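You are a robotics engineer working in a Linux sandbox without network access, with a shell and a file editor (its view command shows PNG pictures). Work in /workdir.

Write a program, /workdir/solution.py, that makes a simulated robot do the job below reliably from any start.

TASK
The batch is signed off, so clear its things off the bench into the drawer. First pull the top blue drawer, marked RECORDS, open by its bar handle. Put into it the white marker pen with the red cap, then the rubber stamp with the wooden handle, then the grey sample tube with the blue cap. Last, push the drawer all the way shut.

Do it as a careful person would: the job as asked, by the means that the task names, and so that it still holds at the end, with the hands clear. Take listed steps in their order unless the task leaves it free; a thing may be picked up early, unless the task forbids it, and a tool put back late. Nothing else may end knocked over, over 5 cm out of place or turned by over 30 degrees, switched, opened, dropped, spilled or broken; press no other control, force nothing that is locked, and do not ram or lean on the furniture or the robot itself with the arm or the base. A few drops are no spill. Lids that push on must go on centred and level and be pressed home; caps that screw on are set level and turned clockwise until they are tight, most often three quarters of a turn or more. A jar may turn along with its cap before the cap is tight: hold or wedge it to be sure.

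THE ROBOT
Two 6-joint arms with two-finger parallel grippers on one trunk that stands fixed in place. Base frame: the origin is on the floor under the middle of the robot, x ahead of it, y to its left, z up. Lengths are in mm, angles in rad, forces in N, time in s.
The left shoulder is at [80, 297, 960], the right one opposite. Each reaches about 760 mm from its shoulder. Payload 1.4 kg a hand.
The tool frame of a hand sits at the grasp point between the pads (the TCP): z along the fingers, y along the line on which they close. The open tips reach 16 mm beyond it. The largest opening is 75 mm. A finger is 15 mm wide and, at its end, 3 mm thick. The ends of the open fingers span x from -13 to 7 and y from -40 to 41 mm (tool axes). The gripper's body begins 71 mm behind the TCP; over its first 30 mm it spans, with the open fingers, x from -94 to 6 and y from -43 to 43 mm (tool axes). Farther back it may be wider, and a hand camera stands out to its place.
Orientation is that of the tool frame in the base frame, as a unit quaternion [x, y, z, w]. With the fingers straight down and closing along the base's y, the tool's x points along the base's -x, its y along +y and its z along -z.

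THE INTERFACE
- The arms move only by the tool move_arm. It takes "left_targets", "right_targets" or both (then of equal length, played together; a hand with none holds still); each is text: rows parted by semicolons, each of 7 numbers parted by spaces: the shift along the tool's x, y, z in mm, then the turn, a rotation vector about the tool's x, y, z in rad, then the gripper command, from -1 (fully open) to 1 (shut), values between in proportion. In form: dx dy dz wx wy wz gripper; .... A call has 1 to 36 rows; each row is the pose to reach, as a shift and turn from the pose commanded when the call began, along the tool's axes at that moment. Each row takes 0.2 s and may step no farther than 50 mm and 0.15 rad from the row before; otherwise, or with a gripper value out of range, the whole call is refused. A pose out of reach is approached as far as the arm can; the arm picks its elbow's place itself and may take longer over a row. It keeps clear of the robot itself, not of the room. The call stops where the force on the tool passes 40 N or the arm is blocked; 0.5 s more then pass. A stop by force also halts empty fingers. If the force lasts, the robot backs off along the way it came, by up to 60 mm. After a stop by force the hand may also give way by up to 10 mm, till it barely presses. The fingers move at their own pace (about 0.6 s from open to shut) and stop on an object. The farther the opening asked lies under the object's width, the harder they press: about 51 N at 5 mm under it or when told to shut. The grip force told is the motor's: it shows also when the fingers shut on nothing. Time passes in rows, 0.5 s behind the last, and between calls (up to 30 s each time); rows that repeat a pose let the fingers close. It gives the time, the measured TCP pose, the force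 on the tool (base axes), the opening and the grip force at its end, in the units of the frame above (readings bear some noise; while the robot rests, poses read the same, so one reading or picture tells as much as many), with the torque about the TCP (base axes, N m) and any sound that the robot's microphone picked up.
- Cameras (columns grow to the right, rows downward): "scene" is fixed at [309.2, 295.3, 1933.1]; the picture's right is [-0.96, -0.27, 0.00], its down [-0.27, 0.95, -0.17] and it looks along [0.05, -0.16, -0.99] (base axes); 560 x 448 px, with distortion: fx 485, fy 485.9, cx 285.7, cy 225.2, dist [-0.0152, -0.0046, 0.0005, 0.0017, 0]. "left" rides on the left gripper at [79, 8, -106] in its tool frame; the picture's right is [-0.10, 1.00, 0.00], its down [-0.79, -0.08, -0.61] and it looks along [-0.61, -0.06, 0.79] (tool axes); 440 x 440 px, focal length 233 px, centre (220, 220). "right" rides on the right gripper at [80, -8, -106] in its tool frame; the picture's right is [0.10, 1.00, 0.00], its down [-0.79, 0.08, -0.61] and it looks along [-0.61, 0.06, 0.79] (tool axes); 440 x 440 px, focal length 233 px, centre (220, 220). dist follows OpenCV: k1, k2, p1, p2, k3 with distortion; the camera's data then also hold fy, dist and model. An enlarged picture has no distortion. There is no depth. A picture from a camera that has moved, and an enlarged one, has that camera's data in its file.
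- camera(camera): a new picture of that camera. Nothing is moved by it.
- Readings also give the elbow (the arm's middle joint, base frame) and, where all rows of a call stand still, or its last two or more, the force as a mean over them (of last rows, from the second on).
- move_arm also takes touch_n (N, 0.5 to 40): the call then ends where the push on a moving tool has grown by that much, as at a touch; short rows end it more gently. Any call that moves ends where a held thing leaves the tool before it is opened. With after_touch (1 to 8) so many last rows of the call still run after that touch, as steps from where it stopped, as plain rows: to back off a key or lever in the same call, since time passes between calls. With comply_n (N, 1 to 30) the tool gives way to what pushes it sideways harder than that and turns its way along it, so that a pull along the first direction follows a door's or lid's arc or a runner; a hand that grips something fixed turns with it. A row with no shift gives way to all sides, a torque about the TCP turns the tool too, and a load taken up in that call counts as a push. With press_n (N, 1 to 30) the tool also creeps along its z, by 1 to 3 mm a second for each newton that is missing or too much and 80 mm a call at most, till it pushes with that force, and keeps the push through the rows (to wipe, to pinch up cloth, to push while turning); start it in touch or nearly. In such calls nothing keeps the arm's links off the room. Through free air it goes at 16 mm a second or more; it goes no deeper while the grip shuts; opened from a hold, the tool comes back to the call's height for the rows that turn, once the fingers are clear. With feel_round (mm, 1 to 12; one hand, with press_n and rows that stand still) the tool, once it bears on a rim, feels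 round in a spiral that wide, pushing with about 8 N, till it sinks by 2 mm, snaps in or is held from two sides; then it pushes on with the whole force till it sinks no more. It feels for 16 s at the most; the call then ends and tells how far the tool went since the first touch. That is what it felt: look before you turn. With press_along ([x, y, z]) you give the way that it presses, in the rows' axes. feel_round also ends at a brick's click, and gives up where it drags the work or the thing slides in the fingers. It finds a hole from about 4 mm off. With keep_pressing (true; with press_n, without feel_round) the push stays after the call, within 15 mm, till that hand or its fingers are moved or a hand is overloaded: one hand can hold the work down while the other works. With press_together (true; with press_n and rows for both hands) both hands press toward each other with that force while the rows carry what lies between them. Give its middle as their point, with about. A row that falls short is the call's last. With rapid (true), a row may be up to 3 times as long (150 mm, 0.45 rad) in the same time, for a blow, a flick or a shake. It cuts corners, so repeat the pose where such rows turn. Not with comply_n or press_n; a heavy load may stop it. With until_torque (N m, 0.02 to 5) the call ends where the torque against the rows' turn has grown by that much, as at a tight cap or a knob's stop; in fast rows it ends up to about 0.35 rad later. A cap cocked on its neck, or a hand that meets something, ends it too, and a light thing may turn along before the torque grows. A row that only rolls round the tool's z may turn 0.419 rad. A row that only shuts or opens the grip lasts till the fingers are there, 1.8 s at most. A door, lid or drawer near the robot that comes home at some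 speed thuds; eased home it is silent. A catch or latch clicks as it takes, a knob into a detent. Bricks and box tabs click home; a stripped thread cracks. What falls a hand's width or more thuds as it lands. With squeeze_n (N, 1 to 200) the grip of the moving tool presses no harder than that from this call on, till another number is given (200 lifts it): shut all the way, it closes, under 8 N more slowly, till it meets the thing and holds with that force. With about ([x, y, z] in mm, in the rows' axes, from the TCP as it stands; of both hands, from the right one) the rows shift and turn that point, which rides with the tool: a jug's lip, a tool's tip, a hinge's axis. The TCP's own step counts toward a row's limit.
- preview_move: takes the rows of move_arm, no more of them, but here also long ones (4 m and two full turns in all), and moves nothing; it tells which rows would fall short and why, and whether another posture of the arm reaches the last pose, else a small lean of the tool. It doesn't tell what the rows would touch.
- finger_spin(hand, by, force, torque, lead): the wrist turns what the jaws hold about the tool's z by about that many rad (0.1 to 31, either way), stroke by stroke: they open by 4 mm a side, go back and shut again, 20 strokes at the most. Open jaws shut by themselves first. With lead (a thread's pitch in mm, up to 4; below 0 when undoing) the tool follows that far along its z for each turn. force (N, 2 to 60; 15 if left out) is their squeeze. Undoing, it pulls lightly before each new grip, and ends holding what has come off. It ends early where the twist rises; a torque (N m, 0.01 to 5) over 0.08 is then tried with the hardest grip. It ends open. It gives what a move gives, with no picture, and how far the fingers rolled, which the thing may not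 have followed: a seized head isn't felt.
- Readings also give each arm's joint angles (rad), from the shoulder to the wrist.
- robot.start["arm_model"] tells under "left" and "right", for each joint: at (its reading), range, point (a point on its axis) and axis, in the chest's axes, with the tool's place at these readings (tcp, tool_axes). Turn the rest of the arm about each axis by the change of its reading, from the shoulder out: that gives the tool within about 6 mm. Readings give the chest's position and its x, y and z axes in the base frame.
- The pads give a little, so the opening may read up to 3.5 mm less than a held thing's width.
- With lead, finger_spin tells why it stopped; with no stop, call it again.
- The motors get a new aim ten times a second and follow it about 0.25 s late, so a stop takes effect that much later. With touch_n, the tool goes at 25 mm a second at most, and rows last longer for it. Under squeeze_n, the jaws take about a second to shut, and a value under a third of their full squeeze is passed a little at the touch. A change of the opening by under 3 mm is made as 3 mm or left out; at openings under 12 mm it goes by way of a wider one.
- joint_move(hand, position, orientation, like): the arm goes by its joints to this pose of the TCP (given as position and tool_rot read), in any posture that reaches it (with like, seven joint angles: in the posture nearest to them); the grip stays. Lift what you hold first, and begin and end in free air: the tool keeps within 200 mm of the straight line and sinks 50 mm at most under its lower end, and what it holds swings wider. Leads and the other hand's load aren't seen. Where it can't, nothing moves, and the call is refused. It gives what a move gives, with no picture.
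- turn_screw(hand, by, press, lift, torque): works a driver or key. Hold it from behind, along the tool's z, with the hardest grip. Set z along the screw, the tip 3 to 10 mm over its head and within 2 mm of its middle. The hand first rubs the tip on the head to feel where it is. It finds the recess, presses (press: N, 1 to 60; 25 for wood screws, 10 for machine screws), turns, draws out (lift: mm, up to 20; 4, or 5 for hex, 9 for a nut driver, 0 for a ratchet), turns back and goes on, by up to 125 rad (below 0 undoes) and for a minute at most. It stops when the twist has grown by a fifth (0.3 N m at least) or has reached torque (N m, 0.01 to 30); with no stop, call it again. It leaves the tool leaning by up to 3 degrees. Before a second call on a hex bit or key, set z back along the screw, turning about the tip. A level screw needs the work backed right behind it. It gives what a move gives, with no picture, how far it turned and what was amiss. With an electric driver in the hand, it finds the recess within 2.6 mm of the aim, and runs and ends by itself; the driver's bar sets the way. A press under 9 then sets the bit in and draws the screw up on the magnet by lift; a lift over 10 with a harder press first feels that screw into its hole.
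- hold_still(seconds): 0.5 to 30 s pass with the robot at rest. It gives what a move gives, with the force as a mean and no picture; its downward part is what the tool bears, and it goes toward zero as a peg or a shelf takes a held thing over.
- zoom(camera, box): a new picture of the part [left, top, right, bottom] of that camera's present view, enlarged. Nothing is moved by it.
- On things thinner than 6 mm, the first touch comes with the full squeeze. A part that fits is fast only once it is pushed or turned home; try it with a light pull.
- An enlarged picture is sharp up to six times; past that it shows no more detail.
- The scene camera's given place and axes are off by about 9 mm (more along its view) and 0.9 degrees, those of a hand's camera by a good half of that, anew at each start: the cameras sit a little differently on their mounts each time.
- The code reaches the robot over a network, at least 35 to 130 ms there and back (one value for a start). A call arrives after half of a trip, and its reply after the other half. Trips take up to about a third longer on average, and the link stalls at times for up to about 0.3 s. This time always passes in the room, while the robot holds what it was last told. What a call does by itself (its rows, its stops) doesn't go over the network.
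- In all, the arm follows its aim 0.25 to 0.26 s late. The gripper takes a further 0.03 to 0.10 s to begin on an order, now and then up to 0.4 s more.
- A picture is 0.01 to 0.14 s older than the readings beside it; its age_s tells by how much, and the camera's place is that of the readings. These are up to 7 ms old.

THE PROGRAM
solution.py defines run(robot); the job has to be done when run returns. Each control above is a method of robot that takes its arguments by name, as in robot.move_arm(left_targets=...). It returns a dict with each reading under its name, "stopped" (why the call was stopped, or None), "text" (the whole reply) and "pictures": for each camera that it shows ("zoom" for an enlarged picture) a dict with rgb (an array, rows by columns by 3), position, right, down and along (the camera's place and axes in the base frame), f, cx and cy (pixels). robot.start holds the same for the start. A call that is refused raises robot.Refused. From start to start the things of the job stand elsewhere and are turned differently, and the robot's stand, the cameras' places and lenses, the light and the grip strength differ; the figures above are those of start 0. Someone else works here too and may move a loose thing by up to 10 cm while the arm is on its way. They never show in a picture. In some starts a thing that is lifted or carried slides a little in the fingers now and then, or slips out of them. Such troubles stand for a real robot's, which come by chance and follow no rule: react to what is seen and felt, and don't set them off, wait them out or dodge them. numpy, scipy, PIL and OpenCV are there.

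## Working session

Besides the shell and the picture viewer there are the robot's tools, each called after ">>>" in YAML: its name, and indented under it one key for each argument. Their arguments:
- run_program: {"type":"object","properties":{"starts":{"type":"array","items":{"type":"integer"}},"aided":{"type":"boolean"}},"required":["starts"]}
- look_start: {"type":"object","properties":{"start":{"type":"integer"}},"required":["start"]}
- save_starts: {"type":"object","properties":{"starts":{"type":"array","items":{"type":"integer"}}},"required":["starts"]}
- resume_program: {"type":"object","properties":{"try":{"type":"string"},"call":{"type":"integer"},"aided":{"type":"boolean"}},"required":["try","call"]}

Start 0 reads:
time_s: 0.0
left_position: [300.7, 254.9, 1030.0]
left_tool_rot: [0.0, 1.0, 0.005, -0.005]
left_ft_force: [-0.4, -0.3, -0.3]
left_moment: [-0.02, 0.01, 0.0]
left_finger_gap: 75.1
left_grasp_force: 0.0
left_joint angles: [0.162, 0.089, 0.0, 1.536, 1.529, 1.58, 0.162]
left_elbow: [102.9, 293.2, 1222.8]
right_position: [396.3, -302.7, 884.3]
right_tool_rot: [0.0, 1.0, -0.003, -0.002]
right_ft_force: [-0.7, 0.0, 1.0]
right_moment: [-0.04, -0.02, 0.03]
right_finger_gap: 75.1
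right_grasp_force: 0.1
right_joint angles: [-0.003, 0.468, 0.0, 1.628, 1.047, 1.578, -0.005]
right_elbow: [199.2, -300.9, 1196.1]
chest position: [-0.0, 0.0, 960.1]
chest axes: [[1.0, 0.0, 0.0], [0.0, 1.0, 0.0], [0.0, 0.0, 1.0]]
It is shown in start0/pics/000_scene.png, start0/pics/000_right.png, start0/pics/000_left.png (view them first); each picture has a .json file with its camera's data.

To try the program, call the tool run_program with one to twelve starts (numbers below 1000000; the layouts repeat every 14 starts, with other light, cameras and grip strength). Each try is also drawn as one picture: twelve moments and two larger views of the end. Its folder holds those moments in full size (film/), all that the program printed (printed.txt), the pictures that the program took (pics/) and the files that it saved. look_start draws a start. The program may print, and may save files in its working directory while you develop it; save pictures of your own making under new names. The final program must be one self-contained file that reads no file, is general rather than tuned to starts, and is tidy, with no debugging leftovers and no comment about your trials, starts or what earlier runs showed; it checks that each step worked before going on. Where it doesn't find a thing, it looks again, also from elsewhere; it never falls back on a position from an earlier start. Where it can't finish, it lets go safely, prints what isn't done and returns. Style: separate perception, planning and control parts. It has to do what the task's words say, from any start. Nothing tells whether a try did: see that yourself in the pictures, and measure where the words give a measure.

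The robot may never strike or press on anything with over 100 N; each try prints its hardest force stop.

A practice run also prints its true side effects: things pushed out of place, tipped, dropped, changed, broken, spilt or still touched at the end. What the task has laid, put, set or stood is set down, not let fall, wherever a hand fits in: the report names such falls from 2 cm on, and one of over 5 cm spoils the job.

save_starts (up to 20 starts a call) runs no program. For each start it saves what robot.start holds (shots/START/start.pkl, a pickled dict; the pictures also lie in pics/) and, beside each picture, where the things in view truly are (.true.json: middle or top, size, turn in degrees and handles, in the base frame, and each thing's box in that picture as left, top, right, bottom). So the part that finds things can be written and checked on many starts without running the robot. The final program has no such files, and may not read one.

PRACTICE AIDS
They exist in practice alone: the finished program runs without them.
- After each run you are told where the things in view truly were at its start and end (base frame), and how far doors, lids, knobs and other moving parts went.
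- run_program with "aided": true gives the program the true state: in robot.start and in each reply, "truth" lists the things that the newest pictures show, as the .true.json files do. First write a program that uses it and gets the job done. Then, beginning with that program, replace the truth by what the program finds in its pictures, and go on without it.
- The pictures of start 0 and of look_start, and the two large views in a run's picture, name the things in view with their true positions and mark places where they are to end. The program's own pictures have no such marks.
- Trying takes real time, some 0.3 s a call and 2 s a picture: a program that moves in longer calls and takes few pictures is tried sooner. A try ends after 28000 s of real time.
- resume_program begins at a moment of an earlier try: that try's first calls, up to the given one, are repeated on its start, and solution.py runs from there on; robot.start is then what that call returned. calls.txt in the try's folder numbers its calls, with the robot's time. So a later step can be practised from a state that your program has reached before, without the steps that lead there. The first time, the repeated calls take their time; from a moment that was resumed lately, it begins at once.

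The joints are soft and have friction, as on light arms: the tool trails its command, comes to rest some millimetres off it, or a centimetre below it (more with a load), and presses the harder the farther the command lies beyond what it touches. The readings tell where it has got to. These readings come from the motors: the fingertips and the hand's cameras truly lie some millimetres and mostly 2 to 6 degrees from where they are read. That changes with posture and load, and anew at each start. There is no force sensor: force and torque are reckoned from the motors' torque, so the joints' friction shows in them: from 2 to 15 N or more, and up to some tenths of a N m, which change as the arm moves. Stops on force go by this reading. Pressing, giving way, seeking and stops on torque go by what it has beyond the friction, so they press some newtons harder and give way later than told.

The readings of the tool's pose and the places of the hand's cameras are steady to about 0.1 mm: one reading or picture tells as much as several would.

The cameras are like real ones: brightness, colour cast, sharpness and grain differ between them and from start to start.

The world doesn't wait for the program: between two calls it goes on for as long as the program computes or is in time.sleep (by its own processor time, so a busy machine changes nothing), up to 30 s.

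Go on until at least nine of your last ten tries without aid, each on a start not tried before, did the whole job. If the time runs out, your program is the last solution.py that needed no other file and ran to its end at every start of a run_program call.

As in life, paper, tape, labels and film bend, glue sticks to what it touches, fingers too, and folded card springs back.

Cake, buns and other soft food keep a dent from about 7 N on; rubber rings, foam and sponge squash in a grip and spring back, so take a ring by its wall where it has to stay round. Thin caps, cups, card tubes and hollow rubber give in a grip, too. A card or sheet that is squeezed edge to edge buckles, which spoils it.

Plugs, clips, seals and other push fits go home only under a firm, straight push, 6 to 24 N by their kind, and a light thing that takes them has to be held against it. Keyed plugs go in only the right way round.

```bash
cd /workdir; ls -laR . | head -60; cat start0/pics/*.json; nproc; free -g; python3 -c "import cv2, scipy, numpy, PIL; print(cv2.__version__, scipy.__version__, numpy.__version__, PIL.__version__)"; python3 --version
```

```text
.:
total 16
drwxr-xr-x  4 agent agent 4096 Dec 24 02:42 .
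drwxr-xr-x 22 root  root  4096 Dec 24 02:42 ..
drwxr-xr-x  2 agent agent 4096 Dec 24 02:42 pics
drwxr-xr-x  3 agent agent 4096 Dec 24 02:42 start0

./pics:
total 8
drwxr-xr-x 2 agent agent 4096 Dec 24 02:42 .
drwxr-xr-x 4 agent agent 4096 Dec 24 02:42 ..

./start0:
total 12
drwxr-xr-x 3 agent agent 4096 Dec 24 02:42 .
drwxr-xr-x 4 agent agent 4096 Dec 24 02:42 ..
drwxr-xr-x 2 agent agent 4096 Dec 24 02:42 pics

./start0/pics:
total 820
drwxr-xr-x 2 agent agent   4096 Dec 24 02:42 .
drwxr-xr-x 3 agent agent   4096 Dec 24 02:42 ..
-rw-r--r-- 1 agent agent    193 Jan  1  1970 000_left.json
-rw-r--r-- 1 agent agent 264692 Jan  1  1970 000_left.png
-rw-r--r-- 1 agent agent    196 Jan  1  1970 000_right.json
-rw-r--r-- 1 agent agent 237436 Jan  1  1970 000_right.png
-rw-r--r-- 1 agent agent    274 Jan  1  1970 000_scene.json
-rw-r--r-- 1 agent agent 315025 Jan  1  1970 000_scene.png
{"position": [222.2, 262.6, 1137.4], "right": [0.0996, 0.995, 0.0109], "down": [0.7937, -0.0861, 0.6021], "along": [0.6, -0.0514, -0.7983], "f": 233.2, "cx": 220.0, "cy": 220.0, "age_s": 0.026}{"position": [317.1, -309.8, 990.8], "right": [-0.0969, 0.9952, -0.0058], "down": [0.7891, 0.0805, 0.609], "along": [0.6066, 0.0544, -0.7932], "f": 233.2, "cx": 220.0, "cy": 220.0, "age_s": 0.037}{"position": [309.2, 295.3, 1933.1], "right": [-0.9628, -0.2703, 0.0], "down": [-0.2664, 0.949, -0.1689], "along": [0.0456, -0.1626, -0.9856], "f": 485.0, "cx": 285.7, "cy": 225.2, "fy": 485.9, "dist": [-0.0152, -0.0046, 0.0005, 0.0017, 0], "model": "radial", "age_s": 0.04}2
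               total        used        free      shared  buff/cache   available
Mem:               3           0           3           0           0           3
Swap:              0           0           0
4.12.0 1.16.1 2.3.5 12.3.0
Python 3.13.15
```

View /workdir/start0/pics/000_scene.png

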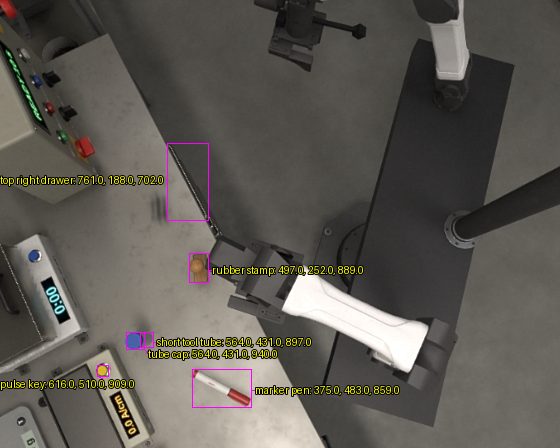

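View /workdir/start0/pics/000_right.png

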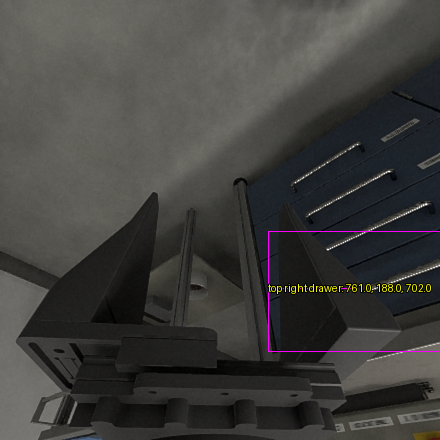

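View /workdir/start0/pics/000_left.png

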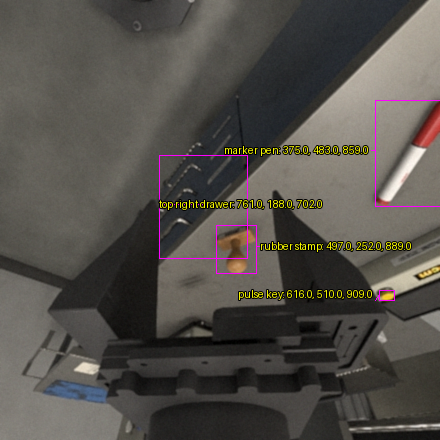

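>>> save_starts:
  starts: [0,1,2,3,4,5,6,7,8,9,10,11,12,13]

```text
shots/0: start.pkl, pics/000_scene.true.json, pics/000_right.true.json, pics/000_left.true.json
shots/1: start.pkl, pics/000_scene.true.json, pics/000_right.true.json, pics/000_left.true.json
shots/2: start.pkl, pics/000_scene.true.json, pics/000_right.true.json, pics/000_left.true.json
shots/3: start.pkl, pics/000_scene.true.json, pics/000_right.true.json, pics/000_left.true.json
shots/4: start.pkl, pics/000_scene.true.json, pics/000_right.true.json, pics/000_left.true.json
shots/5: start.pkl, pics/000_scene.true.json, pics/000_right.true.json, pics/000_left.true.json
shots/6: start.pkl, pics/000_scene.true.json, pics/000_right.true.json, pics/000_left.true.json
shots/7: start.pkl, pics/000_scene.true.json, pics/000_right.true.json, pics/000_left.true.json
shots/8: start.pkl, pics/000_scene.true.json, pics/000_right.true.json, pics/000_left.true.json
shots/9: start.pkl, pics/000_scene.true.json, pics/000_right.true.json, pics/000_left.true.json
shots/10: start.pkl, pics/000_scene.true.json, pics/000_right.true.json, pics/000_left.true.json
shots/11: start.pkl, pics/000_scene.true.json, pics/000_right.true.json, pics/000_left.true.json
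shots/12: start.pkl, pics/000_scene.true.json, pics/000_right.true.json, pics/000_left.true.json
shots/13: start.pkl, pics/000_scene.true.json, pics/000_right.true.json, pics/000_left.true.json
```

>>> look_start:
  start: 1

```text
time_s: 0.0
left_position: [333.0, 289.7, 1029.8]
left_tool_rot: [-0.001, 1.0, -0.004, 0.003]
left_ft_force: [-0.3, -0.4, 0.6]
left_moment: [-0.02, 0.02, -0.01]
left_finger_gap: 75.0
left_grasp_force: 0.0
left_joint angles: [0.028, 0.187, 0.0, 1.421, 1.529, 1.564, 0.03]
left_elbow: [129.0, 298.0, 1219.0]
right_position: [397.6, -299.5, 884.5]
right_tool_rot: [-0.004, 1.0, -0.003, 0.001]
right_ft_force: [0.4, 0.0, 0.1]
right_moment: [-0.01, 0.01, 0.03]
right_finger_gap: 75.0
right_grasp_force: 0.1
right_joint angles: [0.005, 0.468, 0.0, 1.628, 1.044, 1.576, -0.005]
right_elbow: [199.0, -298.9, 1196.0]
chest position: [-0.1, -0.1, 960.2]
chest axes: [[1.0, 0.0, 0.0], [0.0, 1.0, 0.0], [0.0, 0.0, 1.0]]
pictures: runs/002_start1/pics/000_scene.png, runs/002_start1/pics/000_right.png, runs/002_start1/pics/000_left.png
```

```bash
cd /workdir; cat shots/0/pics/000_scene.true.json; echo; cat shots/0/pics/000_left.true.json; echo; python3 -c "
import pickle
d=pickle.load(open('shots/0/start.pkl','rb'))
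for k,v in d.items():
    if k=='pictures':
        for c,p in v.items(): print(c,{a:(b.shape if hasattr(b,'shape') else b) for a,b in p.items()})
    else: print(k,repr(v))
"
```

```text
{"time_s": 0.0, "things": [{"name": "top right drawer", "centre": [761.0, 188.0, 702.0], "handles": [[618.0, 45.0, 742.0]], "moves": "slides", "axis": [-0.71, -0.71, 0.0], "now": 0.0, "shut_open": [0.0, 400.0], "box": [167, 143, 208, 220]}, {"name": "marker pen", "centre": [375.0, 483.0, 859.0], "size": [135.0, 20.0, 18.0], "yaw": 170.0, "tilt": 0, "foot_top_z": [850.0, 868.0], "box": [192, 369, 251, 407]}, {"name": "rubber stamp", "centre": [497.0, 252.0, 889.0], "size": [62.0, 32.0, 78.0], "yaw": -69.0, "tilt": 0, "foot_top_z": [850.0, 928.0], "handles": [[497.0, 252.0, 911.0]], "box": [189, 253, 208, 282]}, {"name": "short tool tube", "centre": [564.0, 431.0, 897.0], "size": [28.0, 28.0, 94.0], "yaw": -168.0, "tilt": 0, "foot_top_z": [850.0, 944.0], "box": [140, 332, 153, 347]}, {"name": "tube cap", "centre": [564.0, 431.0, 940.0], "size": [33.0, 32.0, 14.0], "yaw": -168.0, "tilt": 0, "foot_top_z": [933.0, 947.0], "box": [126, 332, 144, 349]}, {"name": "pulse key", "centre": [616.0, 510.0, 909.0], "handles": [[616.0, 510.0, 912.0]], "moves": "slides", "axis": [0.0, 0.0, -1.0], "now": -0.0, "shut_open": [0.0, 4.0], "box": [97, 365, 108, 376]}]}
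{"time_s": 0.0, "things": [{"name": "top right drawer", "centre": [761.0, 188.0, 702.0], "handles": [[618.0, 45.0, 742.0]], "moves": "slides", "axis": [-0.71, -0.71, 0.0], "now": 0.0, "shut_open": [0.0, 400.0], "box": [159, 155, 247, 258]}, {"name": "marker pen", "centre": [375.0, 483.0, 859.0], "size": [135.0, 20.0, 18.0], "yaw": 170.0, "tilt": 0, "foot_top_z": [850.0, 868.0], "box": [375, 100, 440, 206]}, {"name": "rubber stamp", "centre": [497.0, 252.0, 889.0], "size": [62.0, 32.0, 78.0], "yaw": -69.0, "tilt": 0, "foot_top_z": [850.0, 928.0], "handles": [[497.0, 252.0, 911.0]], "box": [216, 225, 256, 273]}, {"name": "short tool tube", "centre": [564.0, 431.0, 897.0], "size": [28.0, 28.0, 94.0], "yaw": -168.0, "tilt": 0, "foot_top_z": [850.0, 944.0]}, {"name": "tube cap", "centre": [564.0, 431.0, 940.0], "size": [33.0, 32.0, 14.0], "yaw": -168.0, "tilt": 0, "foot_top_z": [933.0, 947.0]}, {"name": "pulse key", "centre": [616.0, 510.0, 909.0], "handles": [[616.0, 510.0, 912.0]], "moves": "slides", "axis": [0.0, 0.0, -1.0], "now": -0.0, "shut_open": [0.0, 4.0], "box": [379, 290, 394, 300]}]}
stopped None
text 'time_s: 0.0\nleft_position: [300.7, 254.9, 1030.0]\nleft_tool_rot: [0.0, 1.0, 0.005, -0.005]\nleft_ft_force: [-0.4, -0.3, -0.3]\nleft_moment: [-0.02, 0.01, 0.0]\nleft_finger_gap: 75.1\nleft_grasp_force: 0.0\nleft_joint angles: [0.162, 0.089, 0.0, 1.536, 1.529, 1.58, 0.162]\nleft_elbow: [102.9, 293.2, 1222.8]\nright_position: [396.3, -302.7, 884.3]\nright_tool_rot: [0.0, 1.0, -0.003, -0.002]\nright_ft_force: [-0.7, 0.0, 1.0]\nright_moment: [-0.04, -0.02, 0.03]\nright_finger_gap: 75.1\nright_grasp_force: 0.1\nright_joint angles: [-0.003, 0.468, 0.0, 1.628, 1.047, 1.578, -0.005]\nright_elbow: [199.2, -300.9, 1196.1]\nchest position: [-0.0, 0.0, 960.1]\nchest axes: [[1.0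, 0.0, 0.0], [0.0, 1.0, 0.0], [0.0, 0.0, 1.0]]'
time_s 0.0
left_position [300.7, 254.9, 1030.0]
left_tool_rot [0.0, 1.0, 0.005, -0.005]
left_ft_force [-0.4, -0.3, -0.3]
left_moment [-0.02, 0.01, 0.0]
left_finger_gap 75.1
left_grasp_force 0.0
left_joint angles [0.162, 0.089, 0.0, 1.536, 1.529, 1.58, 0.162]
left_elbow [102.9, 293.2, 1222.8]
right_position [396.3, -302.7, 884.3]
right_tool_rot [0.0, 1.0, -0.003, -0.002]
right_ft_force [-0.7, 0.0, 1.0]
right_moment [-0.04, -0.02, 0.03]
right_finger_gap 75.1
right_grasp_force 0.1
right_joint angles [-0.003, 0.468, 0.0, 1.628, 1.047, 1.578, -0.005]
right_elbow [199.2, -300.9, 1196.1]
chest position [-0.0, 0.0, 960.1]
chest axes [[1.0, 0.0, 0.0], [0.0, 1.0, 0.0], [0.0, 0.0, 1.0]]
scene {'position': (3,), 'right': (3,), 'down': (3,), 'along': (3,), 'f': 485.0, 'cx': 285.7, 'cy': 225.2, 'fy': 485.9, 'dist': (5,), 'model': 'radial', 'age_s': 0.04, 'rgb': (448, 560, 3)}
right {'position': (3,), 'right': (3,), 'down': (3,), 'along': (3,), 'f': 233.2, 'cx': 220.0, 'cy': 220.0, 'age_s': 0.037, 'rgb': (440, 440, 3)}
left {'position': (3,), 'right': (3,), 'down': (3,), 'along': (3,), 'f': 233.2, 'cx': 220.0, 'cy': 220.0, 'age_s': 0.026, 'rgb': (440, 440, 3)}
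arm_model {'left': {'at': [0.16232, 0.08831, 0.0, 1.53606, 1.52961, 1.57952, 0.16144], 'range': [[-2.58309, 3.01942], [-1.53589, 2.05949], [0.0, 0.0], [0.03491, 3.05433], [-1.53589, 1.53589], [0.03491, 3.10669], [-2.05949, 2.05949]], 'point': [[60.0, 300.0, -40.9], [79.7, 296.7, 0.0], [79.7, 296.7, 0.0], [102.7, 293.0, 263.0], [347.3, 252.9, 309.7], [385.4, 246.7, 235.3], [346.0, 253.5, 200.5]], 'axis': [[0.0, 0.0, -1.0], [0.1616, 0.9869, 0.0], [0.0, 0.0, 0.0], [0.1616, 0.9869, 0.0], [0.1616, 0.9869, 0.0], [0.9868, -0.1616, -0.0124], [0.0108, -0.0106, 0.9999]], 'slides': [False, False, False, False, False, False, False], 'tcp': [300.6, 254.9, 70.0], 'tool_axes': [[-0.9999, 0.0009, 0.0108], [0.001, 0.9999, 0.0106], [-0.0108, 0.0106, -0.9999]]}, 'right': {'at': [-0.00384, 0.46757, 0.0, 1.62926, 1.04737, 1.5783, -0.00454], 'range': [[-2.58309, 3.01942], [-1.53589, 2.05949], [0.0, 0.0], [0.03491, 3.05433], [-1.53589, 1.53589], [0.03491, 3.10669], [-2.05949, 2.05949]], 'point': [[60.0, -300.0, -40.9], [80.0, -300.1, 0.0], [80.0, -300.1, 0.0], [199.0, -300.5, 235.7], [441.0, -301.4, 164.5], [480.3, -301.6, 90.4], [440.7, -301.7, 55.2]], 'axis': [[0.0, 0.0, 1.0], [0.0039, 1.0, 0.0], [0.0, 0.0, 0.0], [0.0039, 1.0, 0.0], [0.0039, 1.0, 0.0], [-1.0, 0.0039, 0.0026], [-0.0026, -0.0075, -1.0]], 'slides': [False, False, False, False, False, False, False], 'tcp': [396.4, -302.7, -75.6], 'tool_axes': [[-1.0, -0.0007, 0.0027], [-0.0008, 1.0, -0.0075], [-0.0026, -0.0075, -1.0]]}}
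```

```bash
cd /workdir; mkdir -p v; python3 -c "
from PIL import Image, ImageDraw
for name,rng in (('a',range(0,6)),('b',range(6,12)),('c',range(12,14))):
    W=Image.new('RGB',(560*3,448*2))
    for i,s in enumerate(rng):
        im=Image.open(f'shots/{s}/pics/000_scene.png').convert('RGB'); ImageDraw.Draw(im).text((5,5),str(s),fill='yellow')
        W.paste(im,((i%3)*560,(i//3)*448))
    W.save(f'v/scene_{name}.png')
"
```

```text
(no output)
```

View /workdir/v/scene_a.png

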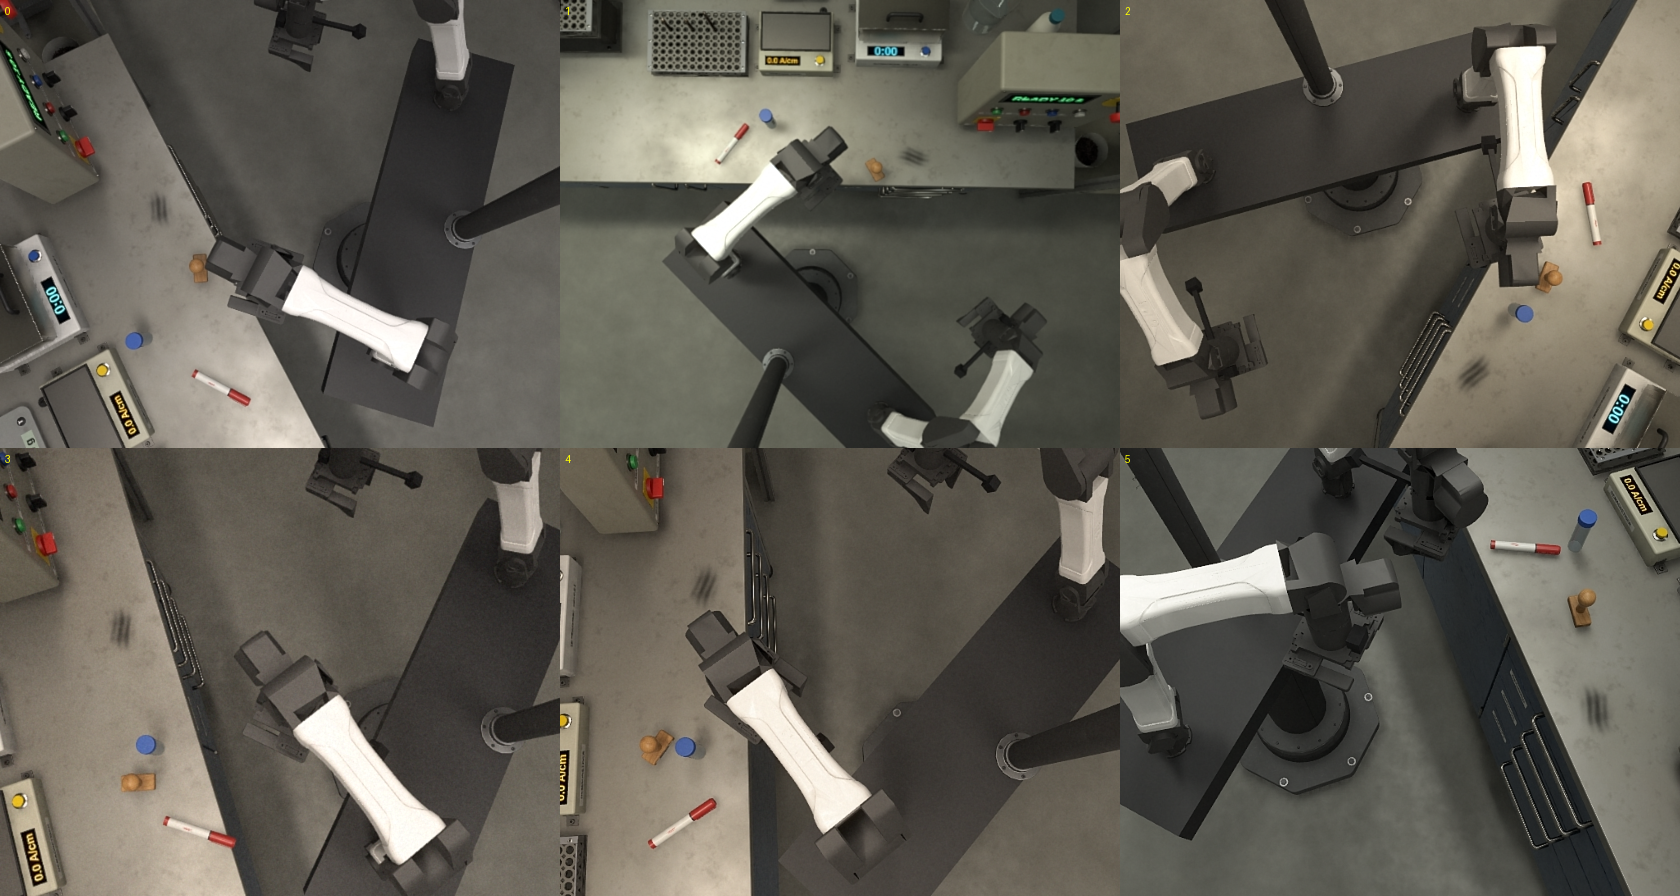

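View /workdir/v/scene_b.png

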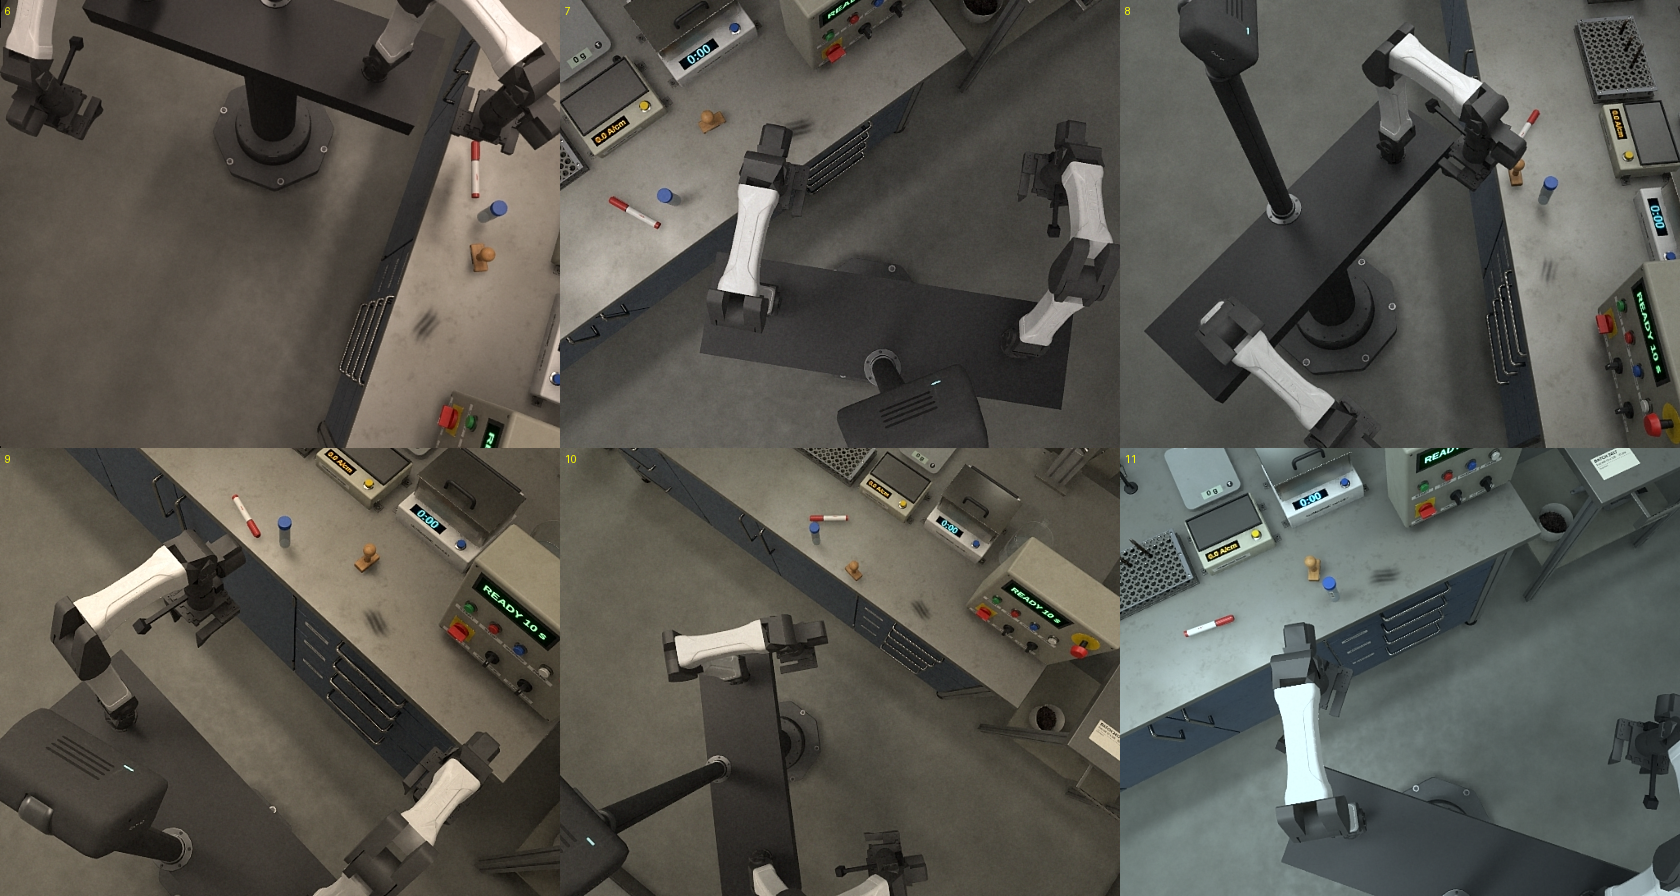

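```bash
cd /workdir; python3 -c "
import json,pickle,numpy as np
for s in range(14):
    d=pickle.load(open(f'shots/{s}/start.pkl','rb'))
    th={}
    for c in ('scene','left','right'):
        for t in json.load(open(f'shots/{s}/pics/000_{c}.true.json'))['things']: th[t['name']]=t
    print(s,'cam',d['pictures']['scene']['position'],d['pictures']['scene']['f'],'L',d['left_position'],'R',d['right_position'],d['chest position'])
    for n,t in th.items():
        print('    ',n,{k:v for k,v in t.items() if k not in('name','box','moves','shut_open','now')})
"
```

```text
0 cam [ 309.2  295.3 1933.1] 485.0 L [300.7, 254.9, 1030.0] R [396.3, -302.7, 884.3] [-0.0, 0.0, 960.1]
     top right drawer {'centre': [761.0, 188.0, 702.0], 'handles': [[618.0, 45.0, 742.0]], 'axis': [-0.71, -0.71, 0.0]}
     marker pen {'centre': [375.0, 483.0, 859.0], 'size': [135.0, 20.0, 18.0], 'yaw': 170.0, 'tilt': 0, 'foot_top_z': [850.0, 868.0]}
     rubber stamp {'centre': [497.0, 252.0, 889.0], 'size': [62.0, 32.0, 78.0], 'yaw': -69.0, 'tilt': 0, 'foot_top_z': [850.0, 928.0], 'handles': [[497.0, 252.0, 911.0]]}
     short tool tube {'centre': [564.0, 431.0, 897.0], 'size': [28.0, 28.0, 94.0], 'yaw': -168.0, 'tilt': 0, 'foot_top_z': [850.0, 944.0]}
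     tube cap {'centre': [564.0, 431.0, 940.0], 'size': [33.0, 32.0, 14.0], 'yaw': -168.0, 'tilt': 0, 'foot_top_z': [933.0, 947.0]}
     pulse key {'centre': [616.0, 510.0, 909.0], 'handles': [[616.0, 510.0, 912.0]], 'axis': [0.0, 0.0, -1.0]}
1 cam [ 344.4  164.7 1984.3] 399.8 L [333.0, 289.7, 1029.8] R [397.6, -299.5, 884.5] [-0.1, -0.1, 960.2]
     top right drawer {'centre': [761.0, 188.0, 702.0], 'handles': [[618.0, 45.0, 742.0]], 'axis': [-0.71, -0.71, 0.0]}
     marker pen {'centre': [291.0, 528.0, 859.0], 'size': [135.0, 20.0, 18.0], 'yaw': 7.0, 'tilt': 0, 'foot_top_z': [850.0, 868.0]}
     rubber stamp {'centre': [525.0, 200.0, 889.0], 'size': [62.0, 32.0, 78.0], 'yaw': 76.0, 'tilt': 0, 'foot_top_z': [850.0, 928.0], 'handles': [[525.0, 200.0, 911.0]]}
     short tool tube {'centre': [409.0, 494.0, 897.0], 'size': [28.0, 28.0, 94.0], 'yaw': 16.0, 'tilt': 0, 'foot_top_z': [850.0, 944.0]}
     tube cap {'centre': [409.0, 494.0, 940.0], 'size': [33.0, 32.0, 14.0], 'yaw': 16.0, 'tilt': 0, 'foot_top_z': [933.0, 947.0]}
     pulse key {'centre': [616.0, 510.0, 909.0], 'handles': [[616.0, 510.0, 912.0]], 'axis': [0.0, 0.0, -1.0]}
2 cam [ 365.6   57.1 1958.9] 508.5 L [314.0, 236.6, 1029.9] R [396.1, -300.3, 884.3] [0.0, 0.0, 960.2]
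     top right drawer {'centre': [761.0, 188.0, 702.0], 'handles': [[618.0, 45.0, 742.0]], 'axis': [-0.71, -0.71, 0.0]}
     marker pen {'centre': [372.0, 485.0, 859.0], 'size': [135.0, 20.0, 18.0], 'yaw': 174.0, 'tilt': 0, 'foot_top_z': [850.0, 868.0]}
     rubber stamp {'centre': [476.0, 353.0, 889.0], 'size': [62.0, 32.0, 78.0], 'yaw': 142.0, 'tilt': 0, 'foot_top_z': [850.0, 928.0], 'handles': [[476.0, 353.0, 911.0]]}
     short tool tube {'centre': [523.0, 269.0, 897.0], 'size': [28.0, 28.0, 94.0], 'yaw': 48.0, 'tilt': 0, 'foot_top_z': [850.0, 944.0]}
     tube cap {'centre': [523.0, 269.0, 940.0], 'size': [33.0, 32.0, 14.0], 'yaw': 48.0, 'tilt': 0, 'foot_top_z': [933.0, 947.0]}
     pulse key {'centre': [616.0, 510.0, 909.0], 'handles': [[616.0, 510.0, 912.0]], 'axis': [0.0, 0.0, -1.0]}
3 cam [ 281.8  282.8 1911.2] 555.9 L [281.2, 178.1, 1030.3] R [397.3, -300.0, 884.5] [0.1, -0.1, 960.3]
     top right drawer {'centre': [832.0, 188.0, 702.0], 'handles': [[689.0, 45.0, 742.0]], 'axis': [-0.71, -0.71, 0.0]}
     marker pen {'centre': [381.0, 421.0, 859.0], 'size': [135.0, 20.0, 18.0], 'yaw': -171.0, 'tilt': 0, 'foot_top_z': [850.0, 868.0]}
     rubber stamp {'centre': [524.0, 392.0, 889.0], 'size': [62.0, 32.0, 78.0], 'yaw': 30.0, 'tilt': 0, 'foot_top_z': [850.0, 928.0], 'handles': [[524.0, 392.0, 911.0]]}
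     short tool tube {'centre': [525.0, 322.0, 897.0], 'size': [28.0, 28.0, 94.0], 'yaw': 136.0, 'tilt': 0, 'foot_top_z': [850.0, 944.0]}
     tube cap {'centre': [525.0, 322.0, 940.0], 'size': [33.0, 32.0, 14.0], 'yaw': 136.0, 'tilt': 0, 'foot_top_z': [933.0, 947.0]}
4 cam [ 135.2  279.7 1912.3] 566.1 L [305.6, 245.9, 1028.9] R [398.5, -300.8, 884.7] [-0.0, 0.1, 960.0]
     top right drawer {'centre': [761.0, 188.0, 702.0], 'handles': [[618.0, 45.0, 742.0]], 'axis': [-0.71, -0.71, 0.0]}
     marker pen {'centre': [334.0, 500.0, 859.0], 'size': [135.0, 20.0, 18.0], 'yaw': -104.0, 'tilt': 0, 'foot_top_z': [850.0, 868.0]}
     rubber stamp {'centre': [467.0, 434.0, 889.0], 'size': [62.0, 32.0, 78.0], 'yaw': -82.0, 'tilt': 0, 'foot_top_z': [850.0, 928.0], 'handles': [[467.0, 434.0, 911.0]]}
     short tool tube {'centre': [407.0, 391.0, 897.0], 'size': [28.0, 28.0, 94.0], 'yaw': -168.0, 'tilt': 0, 'foot_top_z': [850.0, 944.0]}
     tube cap {'centre': [407.0, 391.0, 940.0], 'size': [33.0, 32.0, 14.0], 'yaw': -168.0, 'tilt': 0, 'foot_top_z': [933.0, 947.0]}
     pulse key {'centre': [616.0, 510.0, 909.0], 'handles': [[616.0, 510.0, 912.0]], 'axis': [0.0, 0.0, -1.0]}
5 cam [ 550.3 -367.6 1868.3] 595.7 L [293.3, 160.6, 1030.2] R [254.1, -96.7, 1030.2] [0.0, -0.0, 959.8]
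     top right drawer {'centre': [832.0, 118.0, 702.0], 'handles': [[689.0, -25.0, 742.0]], 'axis': [-0.71, -0.71, 0.0]}
     marker pen {'centre': [464.0, 328.0, 859.0], 'size': [135.0, 20.0, 18.0], 'yaw': 21.0, 'tilt': 0, 'foot_top_z': [850.0, 868.0]}
     rubber stamp {'centre': [607.0, 243.0, 889.0], 'size': [62.0, 32.0, 78.0], 'yaw': 125.0, 'tilt': 0, 'foot_top_z': [850.0, 928.0], 'handles': [[607.0, 243.0, 911.0]]}
     short tool tube {'centre': [549.0, 381.0, 897.0], 'size': [28.0, 28.0, 94.0], 'yaw': -134.0, 'tilt': 0, 'foot_top_z': [850.0, 944.0]}
     tube cap {'centre': [549.0, 381.0, 940.0], 'size': [33.0, 32.0, 14.0], 'yaw': -134.0, 'tilt': 0, 'foot_top_z': [933.0, 947.0]}
6 cam [ 713.7  312.7 2032.1] 529.5 L [157.7, 542.3, 1029.9] R [398.2, -302.6, 884.6] [0.0, -0.2, 960.0]
     top right drawer {'centre': [655.0, 721.0, 702.0], 'handles': [[655.0, 519.0, 742.0]], 'axis': [0.0, -1.0, 0.0]}
     marker pen {'centre': [213.0, 598.0, 859.0], 'size': [135.0, 20.0, 18.0], 'yaw': -163.0, 'tilt': 0, 'foot_top_z': [850.0, 868.0]}
     rubber stamp {'centre': [409.0, 664.0, 889.0], 'size': [62.0, 32.0, 78.0], 'yaw': 26.0, 'tilt': 0, 'foot_top_z': [850.0, 928.0], 'handles': [[409.0, 664.0, 911.0]]}
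     short tool tube {'centre': [313.0, 649.0, 897.0], 'size': [28.0, 28.0, 94.0], 'yaw': 155.0, 'tilt': 0, 'foot_top_z': [850.0, 944.0]}
     tube cap {'centre': [313.0, 649.0, 940.0], 'size': [33.0, 32.0, 14.0], 'yaw': 155.0, 'tilt': 0, 'foot_top_z': [933.0, 947.0]}
7 cam [ 154.4  144.7 2298.6] 595.7 L [266.4, 292.8, 1029.7] R [398.7, -302.7, 884.3] [-0.0, -0.1, 960.0]
     top right drawer {'centre': [620.0, 330.0, 702.0], 'handles': [[477.0, 187.0, 742.0]], 'axis': [-0.71, -0.71, 0.0]}
     marker pen {'centre': [226.0, 644.0, 859.0], 'size': [135.0, 20.0, 18.0], 'yaw': 70.0, 'tilt': 0, 'foot_top_z': [850.0, 868.0]}
     rubber stamp {'centre': [470.0, 499.0, 889.0], 'size': [62.0, 32.0, 78.0], 'yaw': -52.0, 'tilt': 0, 'foot_top_z': [850.0, 928.0], 'handles': [[470.0, 499.0, 911.0]]}
     short tool tube {'centre': [269.0, 555.0, 897.0], 'size': [28.0, 28.0, 94.0], 'yaw': -107.0, 'tilt': 0, 'foot_top_z': [850.0, 944.0]}
     tube cap {'centre': [269.0, 555.0, 940.0], 'size': [33.0, 32.0, 14.0], 'yaw': -107.0, 'tilt': 0, 'foot_top_z': [933.0, 947.0]}
     start key {'centre': [652.0, 234.0, 1050.0], 'handles': [[649.0, 232.0, 1050.0]], 'axis': [0.71, 0.71, 0.0]}
     main switch {'centre': [657.0, 226.0, 950.0], 'handles': [[651.0, 220.0, 950.0]], 'axis': [0.71, 0.71, 0.0], 'pivot': [665.0, 233.0, 950.0]}
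     pulse key {'centre': [474.0, 651.0, 909.0], 'handles': [[474.0, 651.0, 912.0]], 'axis': [0.0, 0.0, -1.0]}
     stop key {'centre': [698.0, 188.0, 1050.0], 'handles': [[695.0, 186.0, 1050.0]], 'axis': [0.71, 0.71, 0.0]}
8 cam [ 614.3 -299.8 2200.8] 595.7 L [253.2, 300.8, 1029.3] R [397.4, -302.4, 884.2] [0.1, -0.0, 960.0]
     top right drawer {'centre': [690.0, 330.0, 702.0], 'handles': [[547.0, 187.0, 742.0]], 'axis': [-0.71, -0.71, 0.0]}
     marker pen {'centre': [289.0, 582.0, 859.0], 'size': [135.0, 20.0, 18.0], 'yaw': 98.0, 'tilt': 0, 'foot_top_z': [850.0, 868.0]}
     rubber stamp {'centre': [346.0, 451.0, 889.0], 'size': [62.0, 32.0, 78.0], 'yaw': 135.0, 'tilt': 0, 'foot_top_z': [850.0, 928.0], 'handles': [[346.0, 451.0, 911.0]]}
     short tool tube {'centre': [443.0, 441.0, 897.0], 'size': [28.0, 28.0, 94.0], 'yaw': -92.0, 'tilt': 0, 'foot_top_z': [850.0, 944.0]}
     tube cap {'centre': [443.0, 441.0, 940.0], 'size': [33.0, 32.0, 14.0], 'yaw': -92.0, 'tilt': 0, 'foot_top_z': [933.0, 947.0]}
9 cam [  86.4 -229.3 2165.6] 595.7 L [279.7, 281.5, 1030.0] R [397.9, -303.1, 884.6] [-0.1, -0.0, 960.1]
     top right drawer {'centre': [771.0, -5.0, 702.0], 'handles': [[569.0, -5.0, 742.0]], 'axis': [-1.0, 0.0, 0.0]}
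     marker pen {'centre': [626.0, 497.0, 859.0], 'size': [135.0, 20.0, 18.0], 'yaw': -106.0, 'tilt': 0, 'foot_top_z': [850.0, 868.0]}
     rubber stamp {'centre': [754.0, 189.0, 889.0], 'size': [62.0, 32.0, 78.0], 'yaw': 177.0, 'tilt': 0, 'foot_top_z': [850.0, 928.0], 'handles': [[754.0, 189.0, 911.0]]}
     short tool tube {'centre': [646.0, 373.0, 897.0], 'size': [28.0, 28.0, 94.0], 'yaw': 157.0, 'tilt': 0, 'foot_top_z': [850.0, 944.0]}
     clamp switch {'centre': [723.0, -285.0, 950.0], 'handles': [[716.0, -285.0, 950.0]], 'axis': [1.0, 0.0, 0.0], 'pivot': [735.0, -285.0, 950.0]}
     time dial {'centre': [723.0, -195.0, 950.0], 'handles': [[716.0, -195.0, 950.0]], 'axis': [1.0, 0.0, 0.0], 'pivot': [735.0, -195.0, 950.0]}
     park key {'centre': [726.0, -290.0, 1050.0], 'handles': [[723.0, -290.0, 1050.0]], 'axis': [1.0, 0.0, 0.0]}
     reference key {'centre': [726.0, -225.0, 1050.0], 'handles': [[723.0, -225.0, 1050.0]], 'axis': [1.0, 0.0, 0.0]}
     main switch {'centre': [724.0, -105.0, 950.0], 'handles': [[716.0, -105.0, 950.0]], 'axis': [1.0, 0.0, 0.0], 'pivot': [735.0, -105.0, 950.0]}
     tube cap {'centre': [646.0, 373.0, 940.0], 'size': [33.0, 32.0, 14.0], 'yaw': 157.0, 'tilt': 0, 'foot_top_z': [933.0, 947.0]}
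     emergency stop {'centre': [703.0, -330.0, 1130.0], 'handles': [[700.0, -330.0, 1130.0]], 'axis': [1.0, 0.0, 0.0]}
     stop key {'centre': [726.0, -160.0, 1050.0], 'handles': [[723.0, -160.0, 1050.0]], 'axis': [1.0, 0.0, 0.0]}
     start key {'centre': [726.0, -95.0, 1050.0], 'handles': [[723.0, -95.0, 1050.0]], 'axis': [1.0, 0.0, 0.0]}
10 cam [ 389.6  140.  1973. ] 339.3 L [241.3, 312.6, 1029.2] R [397.8, -302.3, 884.5] [0.0, -0.0, 960.1]
     top right drawer {'centre': [832.0, 471.0, 702.0], 'handles': [[689.0, 328.0, 742.0]], 'axis': [-0.71, -0.71, 0.0]}
     marker pen {'centre': [431.0, 806.0, 859.0], 'size': [135.0, 20.0, 18.0], 'yaw': 173.0, 'tilt': 0, 'foot_top_z': [850.0, 868.0]}
     rubber stamp {'centre': [489.0, 596.0, 889.0], 'size': [62.0, 32.0, 78.0], 'yaw': 124.0, 'tilt': 0, 'foot_top_z': [850.0, 928.0], 'handles': [[489.0, 596.0, 911.0]]}
     short tool tube {'centre': [376.0, 730.0, 897.0], 'size': [28.0, 28.0, 94.0], 'yaw': -150.0, 'tilt': 0, 'foot_top_z': [850.0, 944.0]}
     tube cap {'centre': [376.0, 730.0, 940.0], 'size': [33.0, 32.0, 14.0], 'yaw': -150.0, 'tilt': 0, 'foot_top_z': [933.0, 947.0]}
11 cam [ 237.5  217.5 1974.1] 438.2 L [289.1, 436.3, 1030.5] R [398.7, -299.8, 883.7] [-0.0, -0.1, 960.1]
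     top right drawer {'centre': [832.0, 471.0, 702.0], 'handles': [[689.0, 328.0, 742.0]], 'axis': [-0.71, -0.71, 0.0]}
     marker pen {'centre': [416.0, 834.0, 859.0], 'size': [135.0, 20.0, 18.0], 'yaw': -52.0, 'tilt': 0, 'foot_top_z': [850.0, 868.0]}
     rubber stamp {'centre': [655.0, 621.0, 889.0], 'size': [62.0, 32.0, 78.0], 'yaw': 17.0, 'tilt': 0, 'foot_top_z': [850.0, 928.0], 'handles': [[655.0, 621.0, 911.0]]}
     short tool tube {'centre': [602.0, 542.0, 897.0], 'size': [28.0, 28.0, 94.0], 'yaw': -67.0, 'tilt': 0, 'foot_top_z': [850.0, 944.0]}
     tube cap {'centre': [602.0, 542.0, 940.0], 'size': [33.0, 32.0, 14.0], 'yaw': -67.0, 'tilt': 0, 'foot_top_z': [933.0, 947.0]}
12 cam [ 334.4  181.2 1970.6] 472.1 L [273.0, 396.3, 1029.5] R [398.5, -302.2, 884.4] [-0.0, 0.0, 959.9]
     top right drawer {'centre': [832.0, 400.0, 702.0], 'handles': [[689.0, 257.0, 742.0]], 'axis': [-0.71, -0.71, 0.0]}
     marker pen {'centre': [359.0, 759.0, 859.0], 'size': [135.0, 20.0, 18.0], 'yaw': -140.0, 'tilt': 0, 'foot_top_z': [850.0, 868.0]}
     rubber stamp {'centre': [494.0, 513.0, 889.0], 'size': [62.0, 32.0, 78.0], 'yaw': 47.0, 'tilt': 0, 'foot_top_z': [850.0, 928.0], 'handles': [[494.0, 513.0, 911.0]]}
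     short tool tube {'centre': [438.0, 629.0, 897.0], 'size': [28.0, 28.0, 94.0], 'yaw': 113.0, 'tilt': 0, 'foot_top_z': [850.0, 944.0]}
     tube cap {'centre': [438.0, 629.0, 940.0], 'size': [33.0, 32.0, 14.0], 'yaw': 113.0, 'tilt': 0, 'foot_top_z': [933.0, 947.0]}
13 cam [ 395.2  360.4 1962.3] 471.4 L [266.9, 289.0, 1029.4] R [397.8, -302.4, 884.9] [0.2, -0.0, 959.9]
     top right drawer {'centre': [620.0, 400.0, 702.0], 'handles': [[477.0, 257.0, 742.0]], 'axis': [-0.71, -0.71, 0.0]}
     marker pen {'centre': [205.0, 769.0, 859.0], 'size': [135.0, 20.0, 18.0], 'yaw': 158.0, 'tilt': 0, 'foot_top_z': [850.0, 868.0]}
     rubber stamp {'centre': [378.0, 390.0, 889.0], 'size': [62.0, 32.0, 78.0], 'yaw': 91.0, 'tilt': 0, 'foot_top_z': [850.0, 928.0], 'handles': [[378.0, 390.0, 911.0]]}
     short tool tube {'centre': [353.0, 555.0, 897.0], 'size': [28.0, 28.0, 94.0], 'yaw': 9.0, 'tilt': 0, 'foot_top_z': [850.0, 944.0]}
     tube cap {'centre': [353.0, 555.0, 940.0], 'size': [33.0, 32.0, 14.0], 'yaw': 9.0, 'tilt': 0, 'foot_top_z': [933.0, 947.0]}
     start key {'centre': [652.0, 305.0, 1050.0], 'handles': [[649.0, 303.0, 1050.0]], 'axis': [0.71, 0.71, 0.0]}
     main switch {'centre': [657.0, 296.0, 950.0], 'handles': [[651.0, 291.0, 950.0]], 'axis': [0.71, 0.71, 0.0], 'pivot': [665.0, 304.0, 950.0]}
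     stop key {'centre': [698.0, 259.0, 1050.0], 'handles': [[695.0, 257.0, 1050.0]], 'axis': [0.71, 0.71, 0.0]}
```

```bash
cd /workdir; python3 -c "
from PIL import Image, ImageDraw
for cam in ('left','right'):
    W=Image.new('RGB',(440*4,440*2))
    for i,s in enumerate(range(1,9)):
        im=Image.open(f'shots/{s}/pics/000_{cam}.png').convert('RGB'); ImageDraw.Draw(im).text((5,5),str(s),fill='yellow')
        W.paste(im,((i%4)*440,(i//4)*440))
    W.save(f'v/{cam}.png')
"
```

```text
(no output)
```

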